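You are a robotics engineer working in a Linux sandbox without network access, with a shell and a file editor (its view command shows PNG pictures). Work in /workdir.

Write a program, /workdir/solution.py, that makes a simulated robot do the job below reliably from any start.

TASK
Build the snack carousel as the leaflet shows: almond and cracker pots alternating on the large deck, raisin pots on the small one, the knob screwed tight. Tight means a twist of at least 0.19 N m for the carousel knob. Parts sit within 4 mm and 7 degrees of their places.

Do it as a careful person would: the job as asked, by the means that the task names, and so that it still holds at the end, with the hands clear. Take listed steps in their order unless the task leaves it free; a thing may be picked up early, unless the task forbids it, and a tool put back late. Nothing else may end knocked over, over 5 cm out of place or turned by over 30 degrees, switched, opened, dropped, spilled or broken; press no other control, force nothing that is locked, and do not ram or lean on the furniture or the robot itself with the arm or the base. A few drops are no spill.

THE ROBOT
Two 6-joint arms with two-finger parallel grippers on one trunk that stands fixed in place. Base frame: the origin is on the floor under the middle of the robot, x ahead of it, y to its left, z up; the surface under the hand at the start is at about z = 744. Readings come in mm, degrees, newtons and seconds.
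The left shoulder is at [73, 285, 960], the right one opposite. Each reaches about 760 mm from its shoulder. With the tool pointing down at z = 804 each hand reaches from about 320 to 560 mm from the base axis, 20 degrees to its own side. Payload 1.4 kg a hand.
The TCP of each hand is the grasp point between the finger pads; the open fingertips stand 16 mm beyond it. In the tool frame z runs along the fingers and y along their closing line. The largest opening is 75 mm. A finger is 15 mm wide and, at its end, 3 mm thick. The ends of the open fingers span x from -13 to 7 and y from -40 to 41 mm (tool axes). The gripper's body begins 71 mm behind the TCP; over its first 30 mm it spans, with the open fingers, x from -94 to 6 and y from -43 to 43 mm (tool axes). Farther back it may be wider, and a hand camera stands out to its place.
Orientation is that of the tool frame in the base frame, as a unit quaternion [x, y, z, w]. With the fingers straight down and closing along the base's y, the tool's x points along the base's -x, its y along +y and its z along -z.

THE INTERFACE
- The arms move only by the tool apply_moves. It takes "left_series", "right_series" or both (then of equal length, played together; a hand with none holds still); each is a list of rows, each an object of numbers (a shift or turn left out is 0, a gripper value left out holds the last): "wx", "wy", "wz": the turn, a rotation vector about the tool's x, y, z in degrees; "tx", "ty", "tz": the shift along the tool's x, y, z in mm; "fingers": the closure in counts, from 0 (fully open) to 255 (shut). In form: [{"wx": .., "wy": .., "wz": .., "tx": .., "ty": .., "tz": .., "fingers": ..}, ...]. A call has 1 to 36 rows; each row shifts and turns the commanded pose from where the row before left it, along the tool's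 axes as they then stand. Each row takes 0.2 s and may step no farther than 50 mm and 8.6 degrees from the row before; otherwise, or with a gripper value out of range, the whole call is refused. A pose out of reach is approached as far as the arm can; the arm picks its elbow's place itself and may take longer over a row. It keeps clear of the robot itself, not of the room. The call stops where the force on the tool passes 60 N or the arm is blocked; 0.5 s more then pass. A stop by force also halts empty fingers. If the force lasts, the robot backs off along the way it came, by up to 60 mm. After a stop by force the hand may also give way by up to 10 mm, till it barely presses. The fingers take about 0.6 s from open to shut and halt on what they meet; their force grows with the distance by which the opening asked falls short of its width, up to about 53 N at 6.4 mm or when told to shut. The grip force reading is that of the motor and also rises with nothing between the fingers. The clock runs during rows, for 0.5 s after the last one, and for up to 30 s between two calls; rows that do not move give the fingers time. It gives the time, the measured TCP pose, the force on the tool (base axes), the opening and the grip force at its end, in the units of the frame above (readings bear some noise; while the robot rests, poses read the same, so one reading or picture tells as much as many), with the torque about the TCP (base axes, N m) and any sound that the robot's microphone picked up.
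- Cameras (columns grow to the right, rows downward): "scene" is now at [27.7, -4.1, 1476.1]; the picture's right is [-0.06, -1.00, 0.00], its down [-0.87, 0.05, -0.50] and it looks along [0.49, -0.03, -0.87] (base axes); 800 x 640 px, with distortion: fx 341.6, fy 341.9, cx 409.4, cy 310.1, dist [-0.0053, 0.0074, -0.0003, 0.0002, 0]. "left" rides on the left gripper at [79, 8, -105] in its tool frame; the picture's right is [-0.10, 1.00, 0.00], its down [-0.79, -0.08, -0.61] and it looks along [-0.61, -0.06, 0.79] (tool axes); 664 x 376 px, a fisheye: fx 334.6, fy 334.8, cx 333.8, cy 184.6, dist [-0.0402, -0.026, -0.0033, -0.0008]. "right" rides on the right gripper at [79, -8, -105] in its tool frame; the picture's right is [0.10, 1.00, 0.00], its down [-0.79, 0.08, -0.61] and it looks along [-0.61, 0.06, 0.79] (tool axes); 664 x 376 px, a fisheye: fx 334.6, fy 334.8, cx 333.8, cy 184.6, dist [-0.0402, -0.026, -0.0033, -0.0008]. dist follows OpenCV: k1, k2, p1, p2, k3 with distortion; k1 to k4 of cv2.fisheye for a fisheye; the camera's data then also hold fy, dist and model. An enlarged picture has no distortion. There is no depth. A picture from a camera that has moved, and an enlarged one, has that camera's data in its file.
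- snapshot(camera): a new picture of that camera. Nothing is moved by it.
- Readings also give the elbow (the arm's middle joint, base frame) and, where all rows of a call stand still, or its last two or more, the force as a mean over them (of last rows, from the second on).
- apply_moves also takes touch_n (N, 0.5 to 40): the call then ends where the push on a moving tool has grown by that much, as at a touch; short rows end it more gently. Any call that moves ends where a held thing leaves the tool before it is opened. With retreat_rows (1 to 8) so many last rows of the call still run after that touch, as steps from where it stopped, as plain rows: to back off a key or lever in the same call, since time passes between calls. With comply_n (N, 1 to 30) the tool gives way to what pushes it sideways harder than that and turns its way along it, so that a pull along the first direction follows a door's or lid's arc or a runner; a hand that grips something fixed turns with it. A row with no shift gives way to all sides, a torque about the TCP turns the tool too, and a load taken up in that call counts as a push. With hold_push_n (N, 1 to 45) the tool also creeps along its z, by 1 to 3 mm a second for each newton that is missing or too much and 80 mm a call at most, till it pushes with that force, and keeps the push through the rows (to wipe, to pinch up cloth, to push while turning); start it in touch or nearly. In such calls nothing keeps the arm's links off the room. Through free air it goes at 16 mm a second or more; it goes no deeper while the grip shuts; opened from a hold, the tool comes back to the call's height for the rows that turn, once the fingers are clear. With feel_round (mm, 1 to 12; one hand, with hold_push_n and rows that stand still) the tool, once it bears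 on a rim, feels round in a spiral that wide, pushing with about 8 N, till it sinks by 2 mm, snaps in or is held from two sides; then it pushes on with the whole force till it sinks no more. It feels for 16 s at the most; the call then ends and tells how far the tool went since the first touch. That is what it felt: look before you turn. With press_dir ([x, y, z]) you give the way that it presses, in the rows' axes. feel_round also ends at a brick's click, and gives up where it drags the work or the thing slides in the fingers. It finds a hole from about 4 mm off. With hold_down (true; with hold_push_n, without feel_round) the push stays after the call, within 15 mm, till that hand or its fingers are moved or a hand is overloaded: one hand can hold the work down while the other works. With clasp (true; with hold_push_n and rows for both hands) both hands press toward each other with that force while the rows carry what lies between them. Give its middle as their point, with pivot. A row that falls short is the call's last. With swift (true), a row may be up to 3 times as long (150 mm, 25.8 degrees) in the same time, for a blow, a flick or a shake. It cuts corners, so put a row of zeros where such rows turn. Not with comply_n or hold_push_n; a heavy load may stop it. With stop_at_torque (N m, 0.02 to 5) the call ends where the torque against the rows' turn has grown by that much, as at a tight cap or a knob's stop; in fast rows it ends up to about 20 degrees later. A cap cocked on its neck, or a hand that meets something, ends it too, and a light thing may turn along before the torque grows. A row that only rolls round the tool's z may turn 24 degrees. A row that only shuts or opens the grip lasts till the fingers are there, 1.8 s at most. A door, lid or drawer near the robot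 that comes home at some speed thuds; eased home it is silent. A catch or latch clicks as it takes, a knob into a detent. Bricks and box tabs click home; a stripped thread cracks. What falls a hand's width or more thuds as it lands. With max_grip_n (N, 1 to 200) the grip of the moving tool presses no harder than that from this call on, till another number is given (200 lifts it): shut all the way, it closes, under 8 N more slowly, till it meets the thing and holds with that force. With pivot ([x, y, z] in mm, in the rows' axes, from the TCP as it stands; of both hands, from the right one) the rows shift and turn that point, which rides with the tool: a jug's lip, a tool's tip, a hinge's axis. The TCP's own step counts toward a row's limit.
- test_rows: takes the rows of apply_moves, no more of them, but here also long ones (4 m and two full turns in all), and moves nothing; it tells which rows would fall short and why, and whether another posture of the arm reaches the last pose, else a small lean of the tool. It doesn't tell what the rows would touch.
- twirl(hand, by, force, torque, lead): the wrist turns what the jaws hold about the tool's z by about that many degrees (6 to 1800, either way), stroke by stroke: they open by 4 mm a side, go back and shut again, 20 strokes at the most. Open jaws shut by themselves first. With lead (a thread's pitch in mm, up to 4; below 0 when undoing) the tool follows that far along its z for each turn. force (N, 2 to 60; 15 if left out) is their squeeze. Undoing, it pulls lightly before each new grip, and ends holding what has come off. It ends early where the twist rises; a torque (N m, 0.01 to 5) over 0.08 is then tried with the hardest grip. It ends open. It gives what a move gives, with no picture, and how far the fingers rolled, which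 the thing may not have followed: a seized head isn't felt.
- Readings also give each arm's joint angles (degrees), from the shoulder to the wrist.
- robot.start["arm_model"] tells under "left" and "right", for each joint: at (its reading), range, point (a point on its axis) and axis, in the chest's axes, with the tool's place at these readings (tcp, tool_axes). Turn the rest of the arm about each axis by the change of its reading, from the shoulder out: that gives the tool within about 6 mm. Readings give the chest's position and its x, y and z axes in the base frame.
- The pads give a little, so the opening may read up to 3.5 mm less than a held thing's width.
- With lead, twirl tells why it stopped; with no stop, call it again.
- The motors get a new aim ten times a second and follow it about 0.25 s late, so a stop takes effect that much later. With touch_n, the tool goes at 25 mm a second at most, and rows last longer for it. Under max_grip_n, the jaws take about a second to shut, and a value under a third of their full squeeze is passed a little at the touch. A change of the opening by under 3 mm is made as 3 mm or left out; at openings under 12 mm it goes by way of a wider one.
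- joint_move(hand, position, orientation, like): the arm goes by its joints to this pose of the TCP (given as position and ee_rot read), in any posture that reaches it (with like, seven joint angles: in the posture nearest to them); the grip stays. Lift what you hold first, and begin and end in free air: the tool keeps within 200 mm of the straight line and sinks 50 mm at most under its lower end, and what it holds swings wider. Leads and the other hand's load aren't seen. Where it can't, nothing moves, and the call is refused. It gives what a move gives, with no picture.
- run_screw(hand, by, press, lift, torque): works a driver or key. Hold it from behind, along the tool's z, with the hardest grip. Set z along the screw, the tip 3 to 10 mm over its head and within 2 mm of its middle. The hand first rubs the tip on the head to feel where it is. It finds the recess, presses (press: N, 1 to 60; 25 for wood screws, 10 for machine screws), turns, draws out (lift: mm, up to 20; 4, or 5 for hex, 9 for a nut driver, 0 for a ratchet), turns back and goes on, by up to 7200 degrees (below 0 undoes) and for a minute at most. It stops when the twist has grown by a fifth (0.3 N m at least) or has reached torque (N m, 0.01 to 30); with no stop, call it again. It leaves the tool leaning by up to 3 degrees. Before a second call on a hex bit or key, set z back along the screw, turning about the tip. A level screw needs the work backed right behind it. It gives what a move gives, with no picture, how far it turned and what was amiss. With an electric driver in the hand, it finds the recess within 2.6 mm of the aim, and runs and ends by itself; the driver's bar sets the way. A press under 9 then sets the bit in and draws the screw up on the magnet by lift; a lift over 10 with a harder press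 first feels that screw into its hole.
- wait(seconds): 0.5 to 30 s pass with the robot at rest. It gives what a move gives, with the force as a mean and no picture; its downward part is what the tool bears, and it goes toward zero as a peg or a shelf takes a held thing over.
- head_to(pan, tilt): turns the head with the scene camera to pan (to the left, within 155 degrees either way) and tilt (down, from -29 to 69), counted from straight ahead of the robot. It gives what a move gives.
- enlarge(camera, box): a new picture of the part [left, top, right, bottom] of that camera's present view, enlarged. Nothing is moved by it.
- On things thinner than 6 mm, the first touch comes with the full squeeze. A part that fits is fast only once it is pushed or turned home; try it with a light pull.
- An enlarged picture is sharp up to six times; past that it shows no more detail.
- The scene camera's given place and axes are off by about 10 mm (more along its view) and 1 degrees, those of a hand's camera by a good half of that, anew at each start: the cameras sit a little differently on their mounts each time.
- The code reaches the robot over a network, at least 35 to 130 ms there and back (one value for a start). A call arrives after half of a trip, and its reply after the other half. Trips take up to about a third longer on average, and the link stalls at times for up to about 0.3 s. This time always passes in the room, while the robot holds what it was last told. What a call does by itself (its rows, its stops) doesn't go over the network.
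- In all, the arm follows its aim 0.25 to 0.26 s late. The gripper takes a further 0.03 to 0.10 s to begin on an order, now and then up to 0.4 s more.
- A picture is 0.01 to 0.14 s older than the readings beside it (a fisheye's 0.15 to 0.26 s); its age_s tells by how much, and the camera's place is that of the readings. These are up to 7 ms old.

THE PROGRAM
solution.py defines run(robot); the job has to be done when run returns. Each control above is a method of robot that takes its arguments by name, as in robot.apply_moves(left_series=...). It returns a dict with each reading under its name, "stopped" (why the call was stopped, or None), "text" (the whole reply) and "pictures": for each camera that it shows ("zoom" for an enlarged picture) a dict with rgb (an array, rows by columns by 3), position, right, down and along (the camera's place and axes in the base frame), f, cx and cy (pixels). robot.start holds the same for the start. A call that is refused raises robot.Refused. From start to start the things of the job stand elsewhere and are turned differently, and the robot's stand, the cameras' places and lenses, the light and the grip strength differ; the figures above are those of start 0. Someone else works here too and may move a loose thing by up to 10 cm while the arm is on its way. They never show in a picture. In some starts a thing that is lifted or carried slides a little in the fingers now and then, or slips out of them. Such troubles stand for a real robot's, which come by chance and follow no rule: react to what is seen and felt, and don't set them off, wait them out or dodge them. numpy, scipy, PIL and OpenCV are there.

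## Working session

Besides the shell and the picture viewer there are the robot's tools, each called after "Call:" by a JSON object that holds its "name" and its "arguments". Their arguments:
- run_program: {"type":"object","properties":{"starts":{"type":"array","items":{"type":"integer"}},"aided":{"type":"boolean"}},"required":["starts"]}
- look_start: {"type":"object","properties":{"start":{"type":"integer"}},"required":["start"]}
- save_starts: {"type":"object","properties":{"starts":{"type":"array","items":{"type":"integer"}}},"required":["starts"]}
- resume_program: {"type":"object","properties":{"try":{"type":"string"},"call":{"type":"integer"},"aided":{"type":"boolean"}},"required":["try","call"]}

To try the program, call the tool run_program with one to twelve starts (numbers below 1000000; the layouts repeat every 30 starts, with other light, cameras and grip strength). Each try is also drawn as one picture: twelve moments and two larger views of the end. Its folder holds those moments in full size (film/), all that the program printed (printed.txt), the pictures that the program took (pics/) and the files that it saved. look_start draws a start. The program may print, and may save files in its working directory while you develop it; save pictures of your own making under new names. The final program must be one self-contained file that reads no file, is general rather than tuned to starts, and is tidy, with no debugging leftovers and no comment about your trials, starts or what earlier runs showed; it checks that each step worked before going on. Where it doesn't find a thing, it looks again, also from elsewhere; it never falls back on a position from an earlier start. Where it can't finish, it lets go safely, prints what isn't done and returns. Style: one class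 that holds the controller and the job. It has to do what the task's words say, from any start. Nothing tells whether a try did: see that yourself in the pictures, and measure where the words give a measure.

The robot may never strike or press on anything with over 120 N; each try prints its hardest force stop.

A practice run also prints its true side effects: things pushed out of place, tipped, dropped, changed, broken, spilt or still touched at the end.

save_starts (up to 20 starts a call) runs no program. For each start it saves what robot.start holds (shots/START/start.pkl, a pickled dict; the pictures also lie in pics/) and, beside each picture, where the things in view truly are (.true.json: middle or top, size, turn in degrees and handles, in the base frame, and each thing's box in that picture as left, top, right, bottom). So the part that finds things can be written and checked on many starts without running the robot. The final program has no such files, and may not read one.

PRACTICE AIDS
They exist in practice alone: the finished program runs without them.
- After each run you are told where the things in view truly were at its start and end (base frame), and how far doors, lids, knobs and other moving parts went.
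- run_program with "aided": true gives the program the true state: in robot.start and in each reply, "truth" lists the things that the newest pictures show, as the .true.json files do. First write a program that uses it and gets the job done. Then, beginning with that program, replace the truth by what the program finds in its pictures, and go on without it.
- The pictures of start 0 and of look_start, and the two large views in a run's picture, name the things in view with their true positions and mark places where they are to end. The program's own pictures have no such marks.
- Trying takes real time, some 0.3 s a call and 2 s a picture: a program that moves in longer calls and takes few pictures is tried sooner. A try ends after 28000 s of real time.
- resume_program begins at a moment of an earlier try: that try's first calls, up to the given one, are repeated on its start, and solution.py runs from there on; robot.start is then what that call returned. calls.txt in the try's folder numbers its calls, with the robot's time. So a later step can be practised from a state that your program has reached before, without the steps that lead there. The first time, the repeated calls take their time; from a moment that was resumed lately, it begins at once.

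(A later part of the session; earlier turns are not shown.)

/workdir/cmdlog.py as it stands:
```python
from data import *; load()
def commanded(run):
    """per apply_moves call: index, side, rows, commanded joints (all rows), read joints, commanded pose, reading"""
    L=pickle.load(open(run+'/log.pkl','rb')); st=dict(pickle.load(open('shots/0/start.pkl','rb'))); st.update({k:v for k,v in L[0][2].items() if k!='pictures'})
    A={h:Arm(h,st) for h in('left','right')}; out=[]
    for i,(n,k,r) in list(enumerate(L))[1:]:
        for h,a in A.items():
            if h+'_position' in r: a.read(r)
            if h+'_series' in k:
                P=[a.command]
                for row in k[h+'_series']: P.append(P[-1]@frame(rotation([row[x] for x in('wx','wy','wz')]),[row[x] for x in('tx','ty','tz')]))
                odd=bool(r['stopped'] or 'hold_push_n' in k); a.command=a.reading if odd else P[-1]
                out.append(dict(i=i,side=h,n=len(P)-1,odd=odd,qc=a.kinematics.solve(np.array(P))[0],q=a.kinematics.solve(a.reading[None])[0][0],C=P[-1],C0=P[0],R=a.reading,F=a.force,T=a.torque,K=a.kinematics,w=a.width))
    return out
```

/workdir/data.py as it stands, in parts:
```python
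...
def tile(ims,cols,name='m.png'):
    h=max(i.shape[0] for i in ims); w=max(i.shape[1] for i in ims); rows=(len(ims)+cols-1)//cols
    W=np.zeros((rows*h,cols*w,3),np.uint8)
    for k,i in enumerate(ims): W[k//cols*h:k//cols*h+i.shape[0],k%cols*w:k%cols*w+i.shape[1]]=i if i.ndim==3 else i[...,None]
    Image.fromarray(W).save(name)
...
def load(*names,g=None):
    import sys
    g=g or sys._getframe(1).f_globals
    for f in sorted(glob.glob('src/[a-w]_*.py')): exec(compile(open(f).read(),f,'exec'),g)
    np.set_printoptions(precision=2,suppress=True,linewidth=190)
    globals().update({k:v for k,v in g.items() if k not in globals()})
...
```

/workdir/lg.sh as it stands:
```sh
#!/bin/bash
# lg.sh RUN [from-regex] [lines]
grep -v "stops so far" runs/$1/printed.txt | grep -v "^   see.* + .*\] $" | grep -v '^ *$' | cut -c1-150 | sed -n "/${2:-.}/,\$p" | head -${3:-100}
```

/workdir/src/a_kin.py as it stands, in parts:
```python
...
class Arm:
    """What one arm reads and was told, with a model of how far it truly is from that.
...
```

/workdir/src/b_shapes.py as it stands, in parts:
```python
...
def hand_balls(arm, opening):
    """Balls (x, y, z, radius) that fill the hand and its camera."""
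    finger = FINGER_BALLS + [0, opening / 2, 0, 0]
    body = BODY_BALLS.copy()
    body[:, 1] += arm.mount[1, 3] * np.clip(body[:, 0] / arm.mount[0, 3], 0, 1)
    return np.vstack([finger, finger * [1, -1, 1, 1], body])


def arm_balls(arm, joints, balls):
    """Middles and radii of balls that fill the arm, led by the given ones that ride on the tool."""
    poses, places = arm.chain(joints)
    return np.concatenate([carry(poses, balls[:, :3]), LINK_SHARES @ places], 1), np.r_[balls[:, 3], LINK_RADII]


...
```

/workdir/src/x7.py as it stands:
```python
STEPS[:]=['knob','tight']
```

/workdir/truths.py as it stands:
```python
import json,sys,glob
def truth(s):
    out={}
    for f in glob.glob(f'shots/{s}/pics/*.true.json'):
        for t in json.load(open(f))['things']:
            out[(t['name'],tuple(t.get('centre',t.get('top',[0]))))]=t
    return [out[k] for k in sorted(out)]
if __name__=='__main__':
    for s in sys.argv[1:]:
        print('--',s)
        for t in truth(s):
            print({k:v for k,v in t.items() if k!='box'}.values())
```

Call:
{"name": "run_program", "arguments": {"starts": [0,10,5]}}

```text
start 0: the program ran to its end; ended at 1082 s after 406 calls; force stops 0; side effects: none; picture: runs/017_start0/film.png
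truly, at the start (base frame, mm): thrust bearing middle [370.0, -185.0, 758.0], turned -45.0 degrees; large deck middle [369.0, 238.0, 771.0], turned 172.0 degrees; almond pot middle [549.0, -137.0, 781.0], turned -126.0 degrees; cracker pot middle [531.0, -228.0, 781.0], turned 44.0 degrees; almond pot middle [390.0, -403.0, 781.0], turned 57.0 degrees; cracker pot middle [600.0, -303.0, 773.0], turned 165.0 degrees; almond pot middle [462.0, -233.0, 781.0], turned -116.0 degrees; cracker pot middle [426.0, -97.0, 776.0], turned -88.0 degrees; long spacer middle [394.0, -238.0, 772.0], turned -86.0 degrees; small deck middle [516.0, 486.0, 769.0], turned -49.0 degrees; raisin pot middle [553.0, -380.0, 775.0], turned 156.0 degrees; raisin pot middle [462.0, -313.0, 775.0], turned 91.0 degrees; raisin pot middle [466.0, -454.0, 775.0], turned -56.0 degrees; short spacer middle [347.0, -49.0, 753.0], turned 43.0 degrees; brass collar middle [393.0, -463.0, 757.0], turned 157.0 degrees; carousel knob middle [553.0, -473.0, 772.0], turned 112.0 degrees
truly, at the end (base frame, mm): thrust bearing middle [370.0, -185.0, 758.0], turned -45.0 degrees; large deck middle [369.0, 238.0, 771.0], turned 172.0 degrees; almond pot middle [549.0, -137.0, 781.0], turned -126.0 degrees; cracker pot middle [531.0, -228.0, 781.0], turned 44.0 degrees; almond pot middle [390.0, -403.0, 781.0], turned 57.0 degrees; cracker pot middle [600.0, -303.0, 773.0], turned 165.0 degrees; almond pot middle [462.0, -233.0, 781.0], turned -116.0 degrees; cracker pot middle [426.0, -97.0, 776.0], turned -88.0 degrees; long spacer middle [394.0, -238.0, 772.0], turned -86.0 degrees; small deck middle [516.0, 486.0, 769.0], turned -49.0 degrees; raisin pot middle [553.0, -380.0, 775.0], turned 156.0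 degrees; raisin pot middle [462.0, -313.0, 775.0], turned 91.0 degrees; raisin pot middle [466.0, -454.0, 775.0], turned -56.0 degrees; short spacer middle [347.0, -49.0, 753.0], turned 43.0 degrees; brass collar middle [393.0, -463.0, 757.0], turned 157.0 degrees; carousel knob middle [461.0, 21.0, 930.0], turned -156.0 degrees
tilt 0.1 w 34.6 turned 150 [ 3.2  6.1 -3.4] [  1. -17.   7.] [-7.2  1.7 -1.4] None
   see 365 + knob 0.59/1.00 [-0.3 -0.   0.7] low 0.59 knob
   stroke 39 gap 2.9 tilt 0.5 w 35.1 turned 150 [ 4.1  6.3 -2.6] [-4. -4.  9.] [-3.5  2.3  0.6] None
   see 372 + knob 0.84/1.00 [-0.  -0.9  0.7] 
   stroke 40 gap 2.8 tilt 0.2 w 34.8 turned 150 [ 2.3  4.3 -1.9] [-7.  1. 16.] [ 1.5 -0.3  2.8] None
   see 379 + knob 0.87/1.00 [0.1 0.3 0.5] 
   stroke 41 gap 2.9 tilt 0.1 w 34.8 turned 150 [ 4.1  6.1 -2.3] [-4.  4. 14.] [-3.8  1.2 -0.3] None
   see 386 + knob 0.86/1.00 [0.2 0.1 0.7] 
   stroke 42 gap 2.9 tilt 0.1 w 34.8 turned 150 [ 4.2  4.8 -2.4] [-1.  0.  6.] [ 1.3 -0.6  0. ] None
   see 393 + knob 0.86/1.00 [0.1 0.2 0.9] 
   stroke 43 gap 3.2 tilt 0.1 w 34.8 turned 149 [ 3.1  4.6 -2.5] [ 3. 12. 16.] [-6.5  1.4  1.1] None
   see 400 + knob 0.71/1.00 [ 0.  -0.9 -0.1] 
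   stroke 44 gap 2.5 tilt 0.2 w 35.1 turned 150 [ 1.6  5.2 -3.1] [ 2.  3. 10.] [-3.9  1.2  0. ] None
                                                                                                                                                                                                                                                                                                                                                                                                                                                                                                                                                                                                                                                                                                                                                                                                                                                                                                                                                                                                                                                                                                                                                                                                                                                                                                                                                                                                                                                                                                                                                            
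END t 1082.4 real 1293 cpu 34

start 10: the program ran to its end; ended at 949 s after 416 calls; force stops 0; side effects: none; picture: runs/017_start10/film.png
truly, at the start (base frame, mm): thrust bearing middle [507.0, -177.0, 750.0], turned -40.0 degrees; large deck middle [559.0, 173.0, 762.0], turned 176.0 degrees; almond pot middle [667.0, -141.0, 769.0], turned -49.0 degrees; cracker pot middle [564.0, -395.0, 773.0], turned 36.0 degrees; almond pot middle [657.0, -418.0, 773.0], turned 120.0 degrees; cracker pot middle [657.0, -344.0, 773.0], turned 80.0 degrees; almond pot middle [482.0, -98.0, 764.0], turned -12.0 degrees; cracker pot middle [588.0, -194.0, 773.0], turned -160.0 degrees; long spacer middle [500.0, -384.0, 763.0], turned 156.0 degrees; small deck middle [600.0, 453.0, 761.0], turned -154.0 degrees; raisin pot middle [698.0, -554.0, 757.0], turned -50.0 degrees; raisin pot middle [574.0, -296.0, 766.0], turned 156.0 degrees; raisin pot middle [438.0, -457.0, 754.0], turned -90.0 degrees; short spacer middle [520.0, -318.0, 753.0], turned -65.0 degrees; brass collar middle [484.0, -511.0, 747.0], turned 170.0 degrees; carousel knob middle [547.0, -497.0, 763.0], turned 68.0 degrees
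truly, at the end (base frame, mm): thrust bearing middle [507.0, -177.0, 750.0], turned -40.0 degrees; large deck middle [559.0, 173.0, 762.0], turned 176.0 degrees; almond pot middle [667.0, -141.0, 769.0], turned -49.0 degrees; cracker pot middle [564.0, -395.0, 773.0], turned 36.0 degrees; almond pot middle [657.0, -418.0, 773.0], turned 120.0 degrees; cracker pot middle [657.0, -344.0, 773.0], turned 80.0 degrees; almond pot middle [482.0, -98.0, 764.0], turned -12.0 degrees; cracker pot middle [588.0, -194.0, 773.0], turned -160.0 degrees; long spacer middle [500.0, -384.0, 763.0], turned 156.0 degrees; small deck middle [600.0, 453.0, 761.0], turned -154.0 degrees; raisin pot middle [698.0, -554.0, 757.0], turned -50.0 degrees; raisin pot middle [574.0, -296.0, 766.0], turned 156.0 degrees; raisin pot middle [438.0, -457.0, 754.0], turned -90.0 degrees; short spacer middle [520.0, -318.0, 753.0], turned -65.0 degrees; brass collar middle [484.0, -511.0, 747.0], turned 170.0 degrees; carousel knob middle [580.0, -43.0, 923.0], turned -138.0 degrees
tilt 1.3 w 35.3 turned 112 [ 4.4 -0.1  0.2] [-6.  4.  5.] [-2.5  0.2  0.4] None
   see 375 + knob 0.72/0.93 [-0.6 -3.9  0.2] 
   stroke 39 gap -0.2 tilt 1.5 w 35.3 turned 113 [ 0.9 -1.9 -0.9] [-6. -7. 18.] [-6.8  1.9  0.4] None
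   see 382 + knob 0.79/0.93 [-1.1 -0.6  0.8] 
   stroke 40 gap 0.1 tilt 1.2 w 35.3 turned 113 [ 2.5  1.2 -0.5] [-1. -8.  5.] [-7.9  1.7  0.2] None
   see 389 + knob 0.83/0.93 [-0.3 -0.3  0.3] 
   stroke 41 gap -0.2 tilt 1.4 w 35.1 turned 113 [ 2.6  0.2 -0.7] [ 0. -4. 13.] [-2.7  0.6  0. ] None
   see 396 + knob 0.82/0.93 [-0.6 -2.5  0.5] 
   stroke 42 gap -0.5 tilt 1.3 w 35.1 turned 113 [ 0.9 -0.8 -0.7] [ 2. -6. 11.] [-4.5 -0.1  0.1] None
   see 403 + knob 0.76/0.93 [-0.9 -0.1  0.8] 
   stroke 43 gap -0.2 tilt 1.2 w 35.3 turned 113 [ 2.8 -0.7 -0.7] [ 2. -2. 20.] [-6.6  2.5 -0.6] None
   see 410 + knob 0.83/0.93 [-0.7 -1.6  0.4] 
   stroke 44 gap -0.5 tilt 1.2 w 35.3 turned 112 [ 4.1 -0.  -0.5] [ -3. -10.  12.] [ 3.4 -1.2  0.2] None
                                                                                                                                                                                                                                                                                                                                                                                                                                                                                                                                                                                                                                                                                                                                                                                                                                                                                                                                                                                                                                                                                                                                                                                                                                                                                                                                                                                                                                                                                                                                                            
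END t 949.2 real 1131 cpu 41

start 5: the program ran to its end; ended at 698 s after 326 calls; force stops 0; side effects: none; picture: runs/017_start5/film.png
truly, at the start (base frame, mm): thrust bearing middle [346.0, -147.0, 751.0], turned 12.0 degrees; large deck middle [470.0, 222.0, 765.0], turned -89.0 degrees; almond pot middle [508.0, -178.0, 776.0], turned -7.0 degrees; cracker pot middle [499.0, -257.0, 776.0], turned 33.0 degrees; almond pot middle [301.0, -251.0, 772.0], turned 15.0 degrees; cracker pot middle [538.0, -366.0, 772.0], turned -103.0 degrees; almond pot middle [425.0, -249.0, 776.0], turned -127.0 degrees; cracker pot middle [434.0, -170.0, 776.0], turned -167.0 degrees; long spacer middle [507.0, -114.0, 747.0], turned -26.0 degrees; small deck middle [433.0, 466.0, 763.0], turned -99.0 degrees; raisin pot middle [482.0, -514.0, 768.0], turned -139.0 degrees; raisin pot middle [458.0, -337.0, 768.0], turned -36.0 degrees; raisin pot middle [418.0, -438.0, 768.0], turned 141.0 degrees; short spacer middle [415.0, -100.0, 745.0], turned 175.0 degrees; brass collar middle [293.0, -408.0, 747.0], turned -97.0 degrees; carousel knob middle [340.0, -560.0, 756.0], turned 133.0 degrees
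truly, at the end (base frame, mm): thrust bearing middle [346.0, -147.0, 751.0], turned 12.0 degrees; large deck middle [470.0, 222.0, 765.0], turned -89.0 degrees; almond pot middle [508.0, -178.0, 776.0], turned -7.0 degrees; cracker pot middle [499.0, -257.0, 776.0], turned 33.0 degrees; almond pot middle [301.0, -251.0, 772.0], turned 15.0 degrees; cracker pot middle [538.0, -366.0, 772.0], turned -103.0 degrees; almond pot middle [425.0, -249.0, 776.0], turned -127.0 degrees; cracker pot middle [434.0, -170.0, 776.0], turned -167.0 degrees; long spacer middle [507.0, -114.0, 747.0], turned -26.0 degrees; small deck middle [433.0, 466.0, 763.0], turned -99.0 degrees; raisin pot middle [482.0, -514.0, 768.0], turned -139.0 degrees; raisin pot middle [458.0, -337.0, 768.0], turned -36.0 degrees; raisin pot middle [418.0, -438.0, 768.0], turned 141.0 degrees; short spacer middle [415.0, -100.0, 745.0], turned 175.0 degrees; brass collar middle [293.0, -408.0, 747.0], turned -97.0 degrees; carousel knob middle [460.0, -10.0, 936.0], turned -81.0 degrees
ed one
   stroke 22 gap 1.2 tilt 0.7 w 37.6 turned 42 [-0.9  1.2 -0.5] [  1. -12.  -4.] [-0.6  1.  -0.2] stopped in row 10 (left hand): the torque grew by the amount asked; the commanded pose is now the measured one
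   see 313 + knob 0.76/1.00 [-0.  -1.7  0. ] 
   !! call 315 stopped in row 5 (left hand): the torque grew by the amount asked; the commanded pose is now the measured one
   stroke 23 gap 0.8 tilt 0.5 w 37.6 turned 17 [-2.6  0.4  0. ] [ 8. -5. -4.] [-0.3  0.6 -1.4] stopped in row 5 (left hand): the torque grew by the amount asked; the commanded pose is now the measured one
   see 320 + knob 0.81/1.00 [-0.2 -0.9  0.3] 
   !! call 322 stopped in row 24 (left hand): the torque grew by the amount asked; the commanded pose is now the measured one
   stroke 24 gap 0.9 tilt 0.4 w 37.8 turned 122 [-0.9  5.2 -4.3] [-3. -7. -3.] [ 1.9 -0.7  0. ] stopped in row 24 (left hand): the torque grew by the amount asked; the commanded pose is now the measured one
                                                                                                                                                                                                                                                                                                                                                                                                                                                                                                                                                                                                                                                                                                                                                                                                                                                                                                                                                                                                                                                                                                                                                                                                                                                                                                                                                                                                                                                                                                                                                            
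END t 697.8 real 794 cpu 38
```

```bash
cd /workdir && ./lg.sh 017_start0 STEP 60 | grep -v " see "| head -42; ./lg.sh 017_start10 STEP 70 | grep -v " see " | head -46;  ./lg.sh 017_start5 STEP 100 | grep -v " see \|!! call"| cut -c1-120
```

```text
STEP knob 0 call 62 t 104.4
 plan right knob [ 556. -470.  768.] tilt 0 lean -30 hold 0 cost 2.6 take 2.1 stops 0 seat
  closed 35.1/36.1 [ 0.   0.  -1.4]
   hold 79 + 0.71/0.55 [ 0.9  0.  -1.5] [ 0.3  0.8 -0.3]
   hold 76 + 0.69/0.59 [ 0.4  0.6 -1.4] [ 0.4  0.7 -0.5]
   hold 73 + 0.82/0.63 [ 0.3  0.4 -1.8] [ 0.3  0.1 -0.5]
   peck [-0.5 -0.4] [-0.3  0.4 -3.6]
   first 52.49906828810967 112.5
   sank [ 2.7 -0.9 -1.1] [-0.3  0.2  0.1] [-2.6 -3.2 -0.3]
STEP tight 0 call 87 t 169.6
   strokes left 150.0 40.00000000000001
   stroke 0 gap 9.6 tilt 0.1 w 35.1 turned 149 [ 4.  -0.5 -1.2] [ 1. 16.  4.] [ 0.6 -0.1  0.9] None
   stroke 1 gap 8.4 tilt 0.2 w 34.8 turned 150 [-6.  -1.6 -1.2] [ 7. 12.  4.] [-2.5  0.  -0.1] None
   stroke 2 gap 7.9 tilt 0.7 w 34.8 turned 151 [-6.4 -5.4 -1.5] [-13. -19.   8.] [-9.5  1.6 -1.5] None
   stroke 3 gap 7.1 tilt 1.1 w 34.6 turned 151 [-2.8 -2.8 -0.7] [-20. -15.   2.] [ 2.2 -1.4 -0.7] None
   stroke 4 gap 7.0 tilt 1.1 w 34.8 turned 150 [-0.3 -0.9 -1.6] [ -1. -13.   6.] [-7.2  0.8 -2.6] None
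   stroke 5 gap 6.3 tilt 0.8 w 35.1 turned 151 [-1.4 -1.3 -1.9] [-15. -24.   3.] [-7.7  2.2 -2.5] None
   stroke 6 gap 5.9 tilt 0.5 w 34.8 turned 150 [-1.4 -1.2 -2. ] [-5. -3.  4.] [-6.   0.9 -0.2] None
   stroke 7 gap 5.3 tilt 0.5 w 34.8 turned 150 [ 1.5  2.5 -1.7] [0. 3. 3.] [-3.1  0.  -1.2] None
   stroke 8 gap 5.0 tilt 0.4 w 35.1 turned 149 [ 1.1  1.4 -1.8] [ 4. 17. -3.] [-5.1  2.   0.7] None
   stroke 9 gap 4.5 tilt 0.4 w 34.6 turned 150 [ 0.4  1.5 -1.6] [3. 2. 8.] [-4.   1.3  0.4] None
   stroke 10 gap 3.9 tilt 0.3 w 35.1 turned 150 [ 2.2  3.  -0.9] [19.  8.  5.] [ 7.9 -2.2  3.5] None
   stroke 11 gap 3.6 tilt 0.2 w 35.1 turned 149 [ 1.8  2.9 -1.6] [ 6. 22.  2.] [-2.2  0.4 -0.5] None
   stroke 12 gap 3.0 tilt 0.2 w 34.6 turned 149 [ 3.1  3.2 -1.1] [11.  4.  7.] [-1.2  1.4  1.8] None
   stroke 13 gap 2.8 tilt 0.0 w 34.8 turned 150 [ 2.9  4.4 -2.2] [ -6. -10.   6.] [-2.   0.8  0.1] None
   stroke 14 gap 3.2 tilt 0.1 w 35.1 turned 150 [ 5.1  4.1 -2.3] [-12.  -7.  10.] [-6.4  2.1  0. ] None
   stroke 15 gap 3.0 tilt 0.3 w 34.8 turned 150 [ 1.1  3.2 -2.4] [-8. -4.  8.] [-6.9  2.4 -1. ] None
   stroke 16 gap 3.2 tilt 0.3 w 34.8 turned 149 [ 3.8  3.5 -3. ] [-16.  -6.  10.] [-6.8  2.   0.1] None
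   stroke 17 gap 2.7 tilt 0.8 w 35.1 turned 150 [-0.9  1.5 -1.5] [-7.  0.  7.] [ 2.7 -1.4  1.2] None
   stroke 18 gap 2.7 tilt 1.2 w 34.8 turned 149 [ 3.2  4.3 -2.2] [13. 16.  7.] [-2.   0.7 -0.1] None
   stroke 19 gap 3.4 tilt 0.9 w 34.8 turned 149 [ 1.6  2.4 -2.3] [ 6. 14.  8.] [-1.  -0.4  0.3] None
   stroke 20 gap 2.9 tilt 1.3 w 34.8 turned 149 [ 0.8  3.7 -2.5] [26. 28.  7.] [ 7.9 -2.2  3.2] None
   stroke 21 gap 3.5 tilt 0.8 w 34.8 turned 150 [ 2.3  1.7 -2.4] [-9.  4. 13.] [-2.1  1.6 -0.3] None
   stroke 22 gap 2.7 tilt 0.6 w 34.8 turned 149 [ 4.4  0.2 -2. ] [ 7. 24. 12.] [ 6.1 -2.5  4.4] None
   stroke 23 gap 2.9 tilt 0.7 w 34.8 turned 149 [ 0.1  7.3 -3.2] [ 4.  6. 10.] [-4.1  0.8  0.6] None
   stroke 24 gap 3.4 tilt 0.5 w 34.8 turned 150 [ 3.3  3.7 -1.9] [-2. 17. 13.] [-4.1  1.2 -0.4] None
   stroke 25 gap 3.2 tilt 0.5 w 34.8 turned 150 [ 3.8  2.4 -2. ] [-2.  6. 13.] [-3.5  0.8 -0.9] None
   stroke 26 gap 2.9 tilt 0.4 w 34.8 turned 150 [ 1.2  3.7 -3.1] [-9.  0. 11.] [-4.5  1.4 -1.3] None
   stroke 27 gap 2.8 tilt 0.4 w 35.1 turned 150 [ 1.4  2.3 -2. ] [-3.  1. 12.] [-4.7  1.1  0.2] None
   stroke 28 gap 3.8 tilt 0.3 w 34.8 turned 150 [ 1.1  2.2 -1.9] [ 1.  3. 15.] [-1.8  0.8 -0.3] None
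   stroke 29 gap 3.5 tilt 0.2 w 34.8 turned 150 [ 3.2  5.  -1.5] [-3. -1.  9.] [ 4.6 -1.4  1.9] None
   stroke 30 gap 3.6 tilt 0.3 w 34.8 turned 150 [ 2.3  3.6 -1.4] [ 0. -1.  4.] [ 6.4 -1.1  2.7] None
STEP knob 0 call 62 t 101.9
 plan right knob [ 542. -494.  768.] tilt 0 lean -50 hold 0 cost 3.1 take 2.5 stops 0 seat
  closed 35.0/36.2 [ 0.1 -0.3 -0.1]
   hold 79 + 0.82/0.54 [ 3.2 -0.1 -4.1] [ 0.   1.  -0.1]
   hold 76 + 0.77/0.46 [ 3.1 -0.1 -3.8] [ 0.1  1.  -0.2]
   hold 73 + 0.65/0.64 [ 3.1 -0.6 -3.2] [ 0.1  1.  -0.3]
   peck [-0.5 -0.3] [ 1.3 -0.5 -0.1]
   peck [-0.5 -0.3] [-0.6 -0.7 -4.6]
   first 37.4999653118289 82.5
   sank [ 0.6  0.9 -0.1] [-0.2 -0.1  0.1] [4.9 4.3 2.1]
STEP tight 0 call 97 t 181.1
   strokes left 112.5 70.00000000000001
   stroke 0 gap 8.7 tilt 1.5 w 35.5 turned 111 [10.9  8.6 -0.6] [-10.  14.   8.] [-5.8  1.4 -0.5] None
   stroke 1 gap 7.2 tilt 1.3 w 35.5 turned 112 [5.5 0.9 0.6] [16. 35.  4.] [ 8.7 -2.8  2.5] None
   stroke 2 gap 6.7 tilt 1.3 w 35.5 turned 112 [ 0.6  0.  -1.1] [-13.  29.   5.] [-2.3  0.1  0.5] None
   stroke 3 gap 6.2 tilt 1.3 w 35.3 turned 112 [ 0.2 -0.8 -0.7] [-2. 25.  6.] [-2.8  0.4  0. ] None
   stroke 4 gap 6.9 tilt 1.6 w 35.3 turned 112 [-0.3 -3.1 -1.9] [-2. 10.  4.] [-4.6 -0.3 -1.8] None
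   stroke 5 gap 6.8 tilt 1.4 w 35.3 turned 112 [ 1.9 -0.4 -1.1] [-4. 23.  5.] [-3.   0.1 -0.8] None
   stroke 6 gap 6.3 tilt 1.4 w 35.3 turned 112 [ 2.   1.1 -1.2] [-5. 12. 11.] [-8.3  1.8 -0.7] None
   stroke 7 gap 6.0 tilt 1.4 w 35.3 turned 112 [ 0.8 -0.1 -1.5] [-7. 13.  4.] [-4.8  1.1  0.3] None
   stroke 8 gap 5.7 tilt 1.3 w 35.1 turned 113 [ 2.3  0.4 -1.1] [-4. 12.  3.] [-2.6  0.  -0.5] None
   stroke 9 gap 5.2 tilt 1.3 w 35.1 turned 111 [ 3.8  0.9 -1.1] [ 0. 18.  3.] [ 0.  -0.4  0.3] None
   stroke 10 gap 4.4 tilt 1.5 w 35.1 turned 112 [ 3.4  0.7 -1.6] [-7.  9. 10.] [-3.6  1.  -0.2] None
   stroke 11 gap 4.1 tilt 1.4 w 35.1 turned 112 [ 2.8 -0.7 -2. ] [-7. 27.  3.] [-1.9 -0.4  0.8] None
   stroke 12 gap 3.7 tilt 1.5 w 35.1 turned 112 [ 1.8 -0.5 -2. ] [-8. 21.  5.] [-3.1 -0.3 -0.6] None
   stroke 13 gap 3.6 tilt 1.5 w 35.1 turned 112 [ 0.2  0.3 -2.4] [-7. 25.  4.] [-4.6  0.8  0.1] None
   stroke 14 gap 3.7 tilt 1.5 w 35.1 turned 112 [ 3.1  1.2 -1.8] [12. 23.  2.] [-5.2  0.7  0.3] None
   stroke 15 gap 2.8 tilt 1.3 w 35.1 turned 112 [ 2.1  0.7 -2. ] [-3. 24.  5.] [-3.6  0.6 -0.3] None
   stroke 16 gap 2.2 tilt 1.3 w 35.1 turned 112 [ 1.   0.8 -2.4] [-6. 19.  2.] [-3.8  0.5  0. ] None
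   stroke 17 gap 2.2 tilt 1.4 w 35.1 turned 113 [ 0.5 -0.6 -2.8] [-7. 10. 12.] [-3.2  0.1  0.3] None
   stroke 18 gap 2.4 tilt 1.3 w 35.1 turned 113 [-2.5 -2.1 -3.6] [-5. 13. 14.] [-7.9  0.5  0.3] None
   stroke 19 gap 2.0 tilt 1.3 w 35.0 turned 113 [-0.8 -4.2 -3.2] [-8. 13. 10.] [-3.2  0.2  0.3] None
   stroke 20 gap 3.0 tilt 1.4 w 35.3 turned 113 [-0.7 -0.7 -2.6] [-6.  2. 19.] [-7.6  0.8 -0.1] None
   stroke 21 gap 3.1 tilt 1.2 w 35.0 turned 112 [ 1.6 -0.3 -2.1] [-4. 10. 12.] [ 2.5 -1.6  0.2] None
   stroke 22 gap 2.8 tilt 1.0 w 35.3 turned 113 [-1.5 -0.8 -1.5] [-18.  19.   8.] [-4.1  0.3  0.1] None
   stroke 23 gap 2.8 tilt 0.8 w 35.3 turned 113 [ 0.7 -0.3 -1.7] [ 1.  9. 12.] [-3.9  0.4 -0.1] None
   stroke 24 gap 2.6 tilt 0.9 w 35.0 turned 112 [ 2.5 -0.   0.4] [11. 30. -5.] [ 8.6 -1.3  1.1] None
   stroke 25 gap 2.4 tilt 0.9 w 35.1 turned 113 [-1.3 -2.8 -1. ] [-2. 17.  7.] [-2.6 -0.8 -0.5] None
   stroke 26 gap 2.6 tilt 0.9 w 35.1 turned 112 [-0.4 -2.2 -0.7] [-5.  2. 13.] [-4.   0.6 -0.2] None
   stroke 27 gap 2.7 tilt 0.7 w 35.3 turned 112 [ 0.1 -1.3 -0.7] [-8. 11. 10.] [-1.4  0.2  0.4] None
   stroke 28 gap 2.5 tilt 0.8 w 34.8 turned 112 [-1.4 -2.3 -0.9] [-7. 12. 15.] [-6.9  0.5 -0.8] None
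   stroke 29 gap 2.0 tilt 0.8 w 35.0 turned 113 [ 2.3 -2.1 -1.4] [-10.   4.  13.] [-5.1  0.3 -0.1] None
   stroke 30 gap 2.2 tilt 1.1 w 35.1 turned 112 [ 0.6  0.5 -0.5] [ 1.  5. 12.] [-7.5  1.3  0.2] None
   stroke 31 gap 2.2 tilt 1.0 w 35.3 turned 112 [ 0.4 -0.2 -0.2] [-8.  4. 15.] [-3.5  1.8  0.2] None
   stroke 32 gap 2.3 tilt 1.1 w 35.3 turned 112 [ 1.6 -1.8 -0.1] [-12. -17.  16.] [-8.3  1.7  0.3] None
   stroke 33 gap 1.5 tilt 1.1 w 35.0 turned 113 [ 0.9 -2.  -0.9] [-11.  -2.  13.] [-3.3  0.6  0.3] None
STEP knob 0 call 62 t 102.6
 plan right knob [ 336. -561.  761.] tilt 179 lean 130 hold 2 cost 17.9 take 3.9 stops 1 (array([ 370., -360.,  769.]), 
  closed 37.6/38.9 [ 0.5 -0.4 -0.6]
   hold 73 + 0.67/0.73 [-1.6  0.2 -0.6] [ 0.2 -0.3 -0.1]
 plan right knob [ 371. -361.  769.] tilt 91 lean -95 hold 0 cost 3.5 take 2.8 stops 0 seat
  closed 37.8/38.8 [-0.2  1.  -0.6]
   hold 98 + 0.82/0.49 [-0.1 -0.1 -1.7] [ 0.1 -0.9 -0.3]
   hold 95 + 0.82/0.27 [-0.  -0.1 -1.5] [ 0.1 -0.8 -0.5]
   hold 92 + 0.81/0.67 [-0.   0.1 -1.2] [-0.1 -0.2 -0. ]
   peck [-0.5 -0.4] [0.6 0.2 0.7]
   peck [-0.5 -0.4] [-0.   0.8  0.6]
   peck [-1.8 -1.3] [-0.9 -0.8  0.2]
   peck [-1.6  0.7] [-2.1  2.2  0.2]
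   peck [ 0.1 -1.7] [ 1.1 -0.9  0.6]
   peck [1.2 0.9] [2.1 1.3 0.5]
   peck [-3.3 -0.5] [-2.8  1.2 -0.7]
   peck [-1.6 -3. ] [-1.5 -1.9  0.7]
TROUBLE the knob did not go onto the stud
STEP knob 1 call 127 t 225.7
   hold 138 + 0.83/0.65 [-0.3 -0.   0.6] [-0.   0.  -0.2]
   hold 135 + 0.83/0.36 [-0.3 -0.   0.5] [-0.  -0.  -0.2]
   hold 132 + 0.81/0.67 [-0.3  0.1  0.4] [-0.   0.2 -0.1]
   peck [-0.5 -0.4] [-0.3 -0.8 -2.5]
   first 7.49997631091054 97.5
   sank [ 1.5  0.  -0.5] [-0.1 -0.2  0.1] [-1.5 -3.1  2.3]
STEP tight 0 call 147 t 258.2
   strokes left 142.5 60.00000000000001
   stroke 0 gap 10.9 tilt 1.0 w 37.8 turned 142 [ 7.3  6.7 -1.2] [ 9. 21.  4.] [-1.7 -0.8 -0.1] None
   stroke 1 gap 10.3 tilt 1.0 w 37.8 turned 142 [ 2.3  4.6 -1.4] [ 1. 29.  5.] [-1.8  0.7  0.1] None
   stroke 2 gap 10.0 tilt 1.1 w 38.0 turned 142 [ 3.1  3.5 -1. ] [10. 27.  6.] [ 4.4 -2.3  1.7] None
   stroke 3 gap 9.7 tilt 0.9 w 38.0 turned 142 [ 2.   3.3 -2. ] [ 1. 21.  6.] [-4.7 -0.4  0. ] None
   stroke 4 gap 9.2 tilt 0.7 w 37.8 turned 142 [ 3.5  5.  -1.6] [14. 19. -2.] [-2.5 -1.1  0.1] None
   stroke 5 gap 8.8 tilt 0.6 w 38.0 turned 142 [ 3.9  4.3 -2.3] [12. 28.  3.] [-1.9 -0.8 -0.3] None
   stroke 6 gap 8.4 tilt 0.5 w 38.0 turned 142 [ 2.6  4.9 -2.1] [10. 26.  3.] [-1.5 -0.7  0.2] None
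   stroke 7 gap 7.1 tilt 0.5 w 37.8 turned 143 [ 2.6  5.3 -1.9] [ 4. 16.  2.] [ 0.5 -1.7  0.2] None
   stroke 8 gap 6.7 tilt 0.4 w 37.8 turned 143 [ 1.9  2.5 -2.2] [-7. 13.  7.] [-3.1 -0.2 -1.1] None
   stroke 9 gap 6.2 tilt 0.4 w 38.2 turned 142 [ 3.8  3.5 -2.2] [ 8. 35.  2.] [ 4.3 -1.6  2.1] None
   stroke 10 gap 5.4 tilt 0.3 w 37.8 turned 143 [ 2.7  4.9 -2.5] [16. 13.  8.] [-3.9 -0.5 -0.6] None
   stroke 11 gap 5.0 tilt 0.2 w 37.8 turned 142 [ 3.8  2.7 -2.3] [ 8. 28.  3.] [ 5.3 -0.8  2.5] None
   stroke 12 gap 4.4 tilt 0.2 w 38.0 turned 143 [ 3.3  3.3 -3. ] [-10.  17.   3.] [-1.3 -0.1 -0.6] None
   stroke 13 gap 3.8 tilt 0.4 w 37.8 turned 143 [ 3.3  4.2 -3. ] [17. 24.  3.] [-4.   0.4  0.1] None
   stroke 14 gap 3.1 tilt 0.2 w 37.8 turned 143 [ 3.4  4.1 -3.2] [10.  9.  5.] [-1.7  0.5  0.1] None
   stroke 15 gap 2.5 tilt 0.2 w 38.0 turned 142 [ 3.9  4.  -3. ] [ 9. 19. -2.] [ 7.4 -2.5  2.1] None
   stroke 16 gap 1.8 tilt 0.2 w 38.0 turned 143 [ 1.7  4.8 -3.2] [-5. -2. 16.] [-4.5  1.2 -0.1] None
   stroke 17 gap 1.6 tilt 0.5 w 37.8 turned 97 [ 1.5  3.6 -2.5] [12. -3. -9.] [1.8 0.3 0.9] stopped in row 19 (left hand
   stroke 18 gap 1.4 tilt 0.5 w 37.8 turned 142 [ 1.4  6.1 -4.9] [ 2. 10. 13.] [-4.9  0.7  0.1] None
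   stroke 19 gap 0.9 tilt 0.9 w 38.2 turned 142 [ 2.9  5.7 -5.2] [-1.  7. 13.] [-4.8  0.2  0.1] None
   stroke 20 gap 0.9 tilt 1.3 w 38.0 turned 89 [ 0.1  3.1 -1.4] [  5.  -6. -10.] [ 1.1 -0.4  0.9] stopped in row 18 (lef
   stroke 21 gap 1.3 tilt 1.0 w 37.6 turned 143 [ 1.6  3.4 -5. ] [-23. -11.  11.] [-8.4  2.1  0. ] None
   stroke 22 gap 1.2 tilt 0.7 w 37.6 turned 42 [-0.9  1.2 -0.5] [  1. -12.  -4.] [-0.6  1.  -0.2] stopped in row 10 (lef
   stroke 23 gap 0.8 tilt 0.5 w 37.6 turned 17 [-2.6  0.4  0. ] [ 8. -5. -4.] [-0.3  0.6 -1.4] stopped in row 5 (left ha
   stroke 24 gap 0.9 tilt 0.4 w 37.8 turned 122 [-0.9  5.2 -4.3] [-3. -7. -3.] [ 1.9 -0.7  0. ] stopped in row 24 (left 
END t 697.8 real 794 cpu 38
```

```bash
cd /workdir
ls runs/017_start0/film; cat > t.py <<'E'
from cmdlog import *
F=sorted(glob.glob('runs/017_start0/film/*'))
ims=[np.array(Image.open(f).convert('RGB')) for f in F[3:12]]
tile([cv2.resize(i[285:365,360:440],None,fx=3.5,fy=3.5,interpolation=cv2.INTER_CUBIC) for i in ims],5)
D=commanded('runs/016_start0'); st=pickle.load(open('shots/0/start.pkl','rb')); A={h:Arm(h,st) for h in('left','right')}; q={}
for d in D:
    q[d['side']]=d['q']
    if len(q)==2:
        B=[arm_balls(A[h],q[h][None],hand_balls(A[h],50)) for h in A]; g=cdist(B[0][0][0],B[1][0][0])-B[0][1][:,None]-B[1][1]
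        if g.min()<75 or d['i']==456: print(d['i'],g.min().round(),np.unravel_index(g.argmin(),g.shape),end='; ')
E
python3 t.py | sed 's/np.int64//g'
```

```text
00_0s.png
01_44s.png
02_69s.png
03_125s.png
04_177s.png
05_261s.png
06_332s.png
07_458s.png
08_657s.png
09_870s.png
10_967s.png
11_1082s.png
74 64.0 ((37), (61)); 77 50.0 ((22), (95)); 131 49.0 ((105), (26)); 134 68.0 ((105), (26)); 287 62.0 ((57), (106)); 290 53.0 ((18), (26)); 324 75.0 ((30), (14)); 327 54.0 ((95), (57)); 426 53.0 ((26), (6)); 429 62.0 ((26), (6)); 456 65.0 ((53), (106)); 457 65.0 ((53), (106)); 458 66.0 ((53), (106)); 459 65.0 ((53), (106)); 460 67.0 ((53), (106)); 461 66.0 ((53), (106)); 464 59.0 ((53), (106)); 467 59.0 ((53), (106)); 496 62.0 ((57), (105)); 499 51.0 ((6), (26)); 550 63.0 ((57), (105)); 553 57.0 ((14), (26)); 605 59.0 ((57), (105)); 608 56.0 ((14), (26)); 664 60.0 ((57), (105)); 667 56.0 ((10), (26)); 722 60.0 ((57), (105)); 725 54.0 ((14), (26)); 
```

View /workdir/m.png

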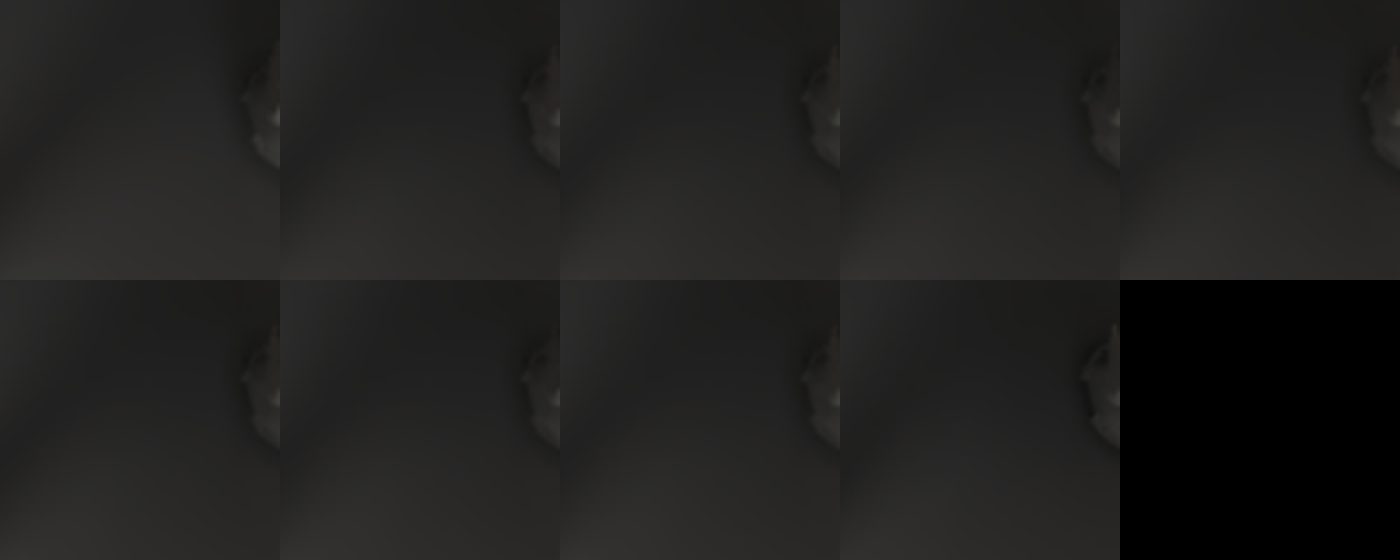

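```bash
cd /workdir && cat > t.py <<'E'
from data import *
F=sorted(glob.glob('runs/017_start0/film/*'))
ims=[np.array(Image.open(f).convert('RGB').resize((800,640))) for f in F[4:12]]
tile([cv2.resize(i[290:370,360:440],None,fx=3,fy=3,interpolation=cv2.INTER_CUBIC) for i in ims],4)
E
python3 t.py
```

```text
(no output)
```

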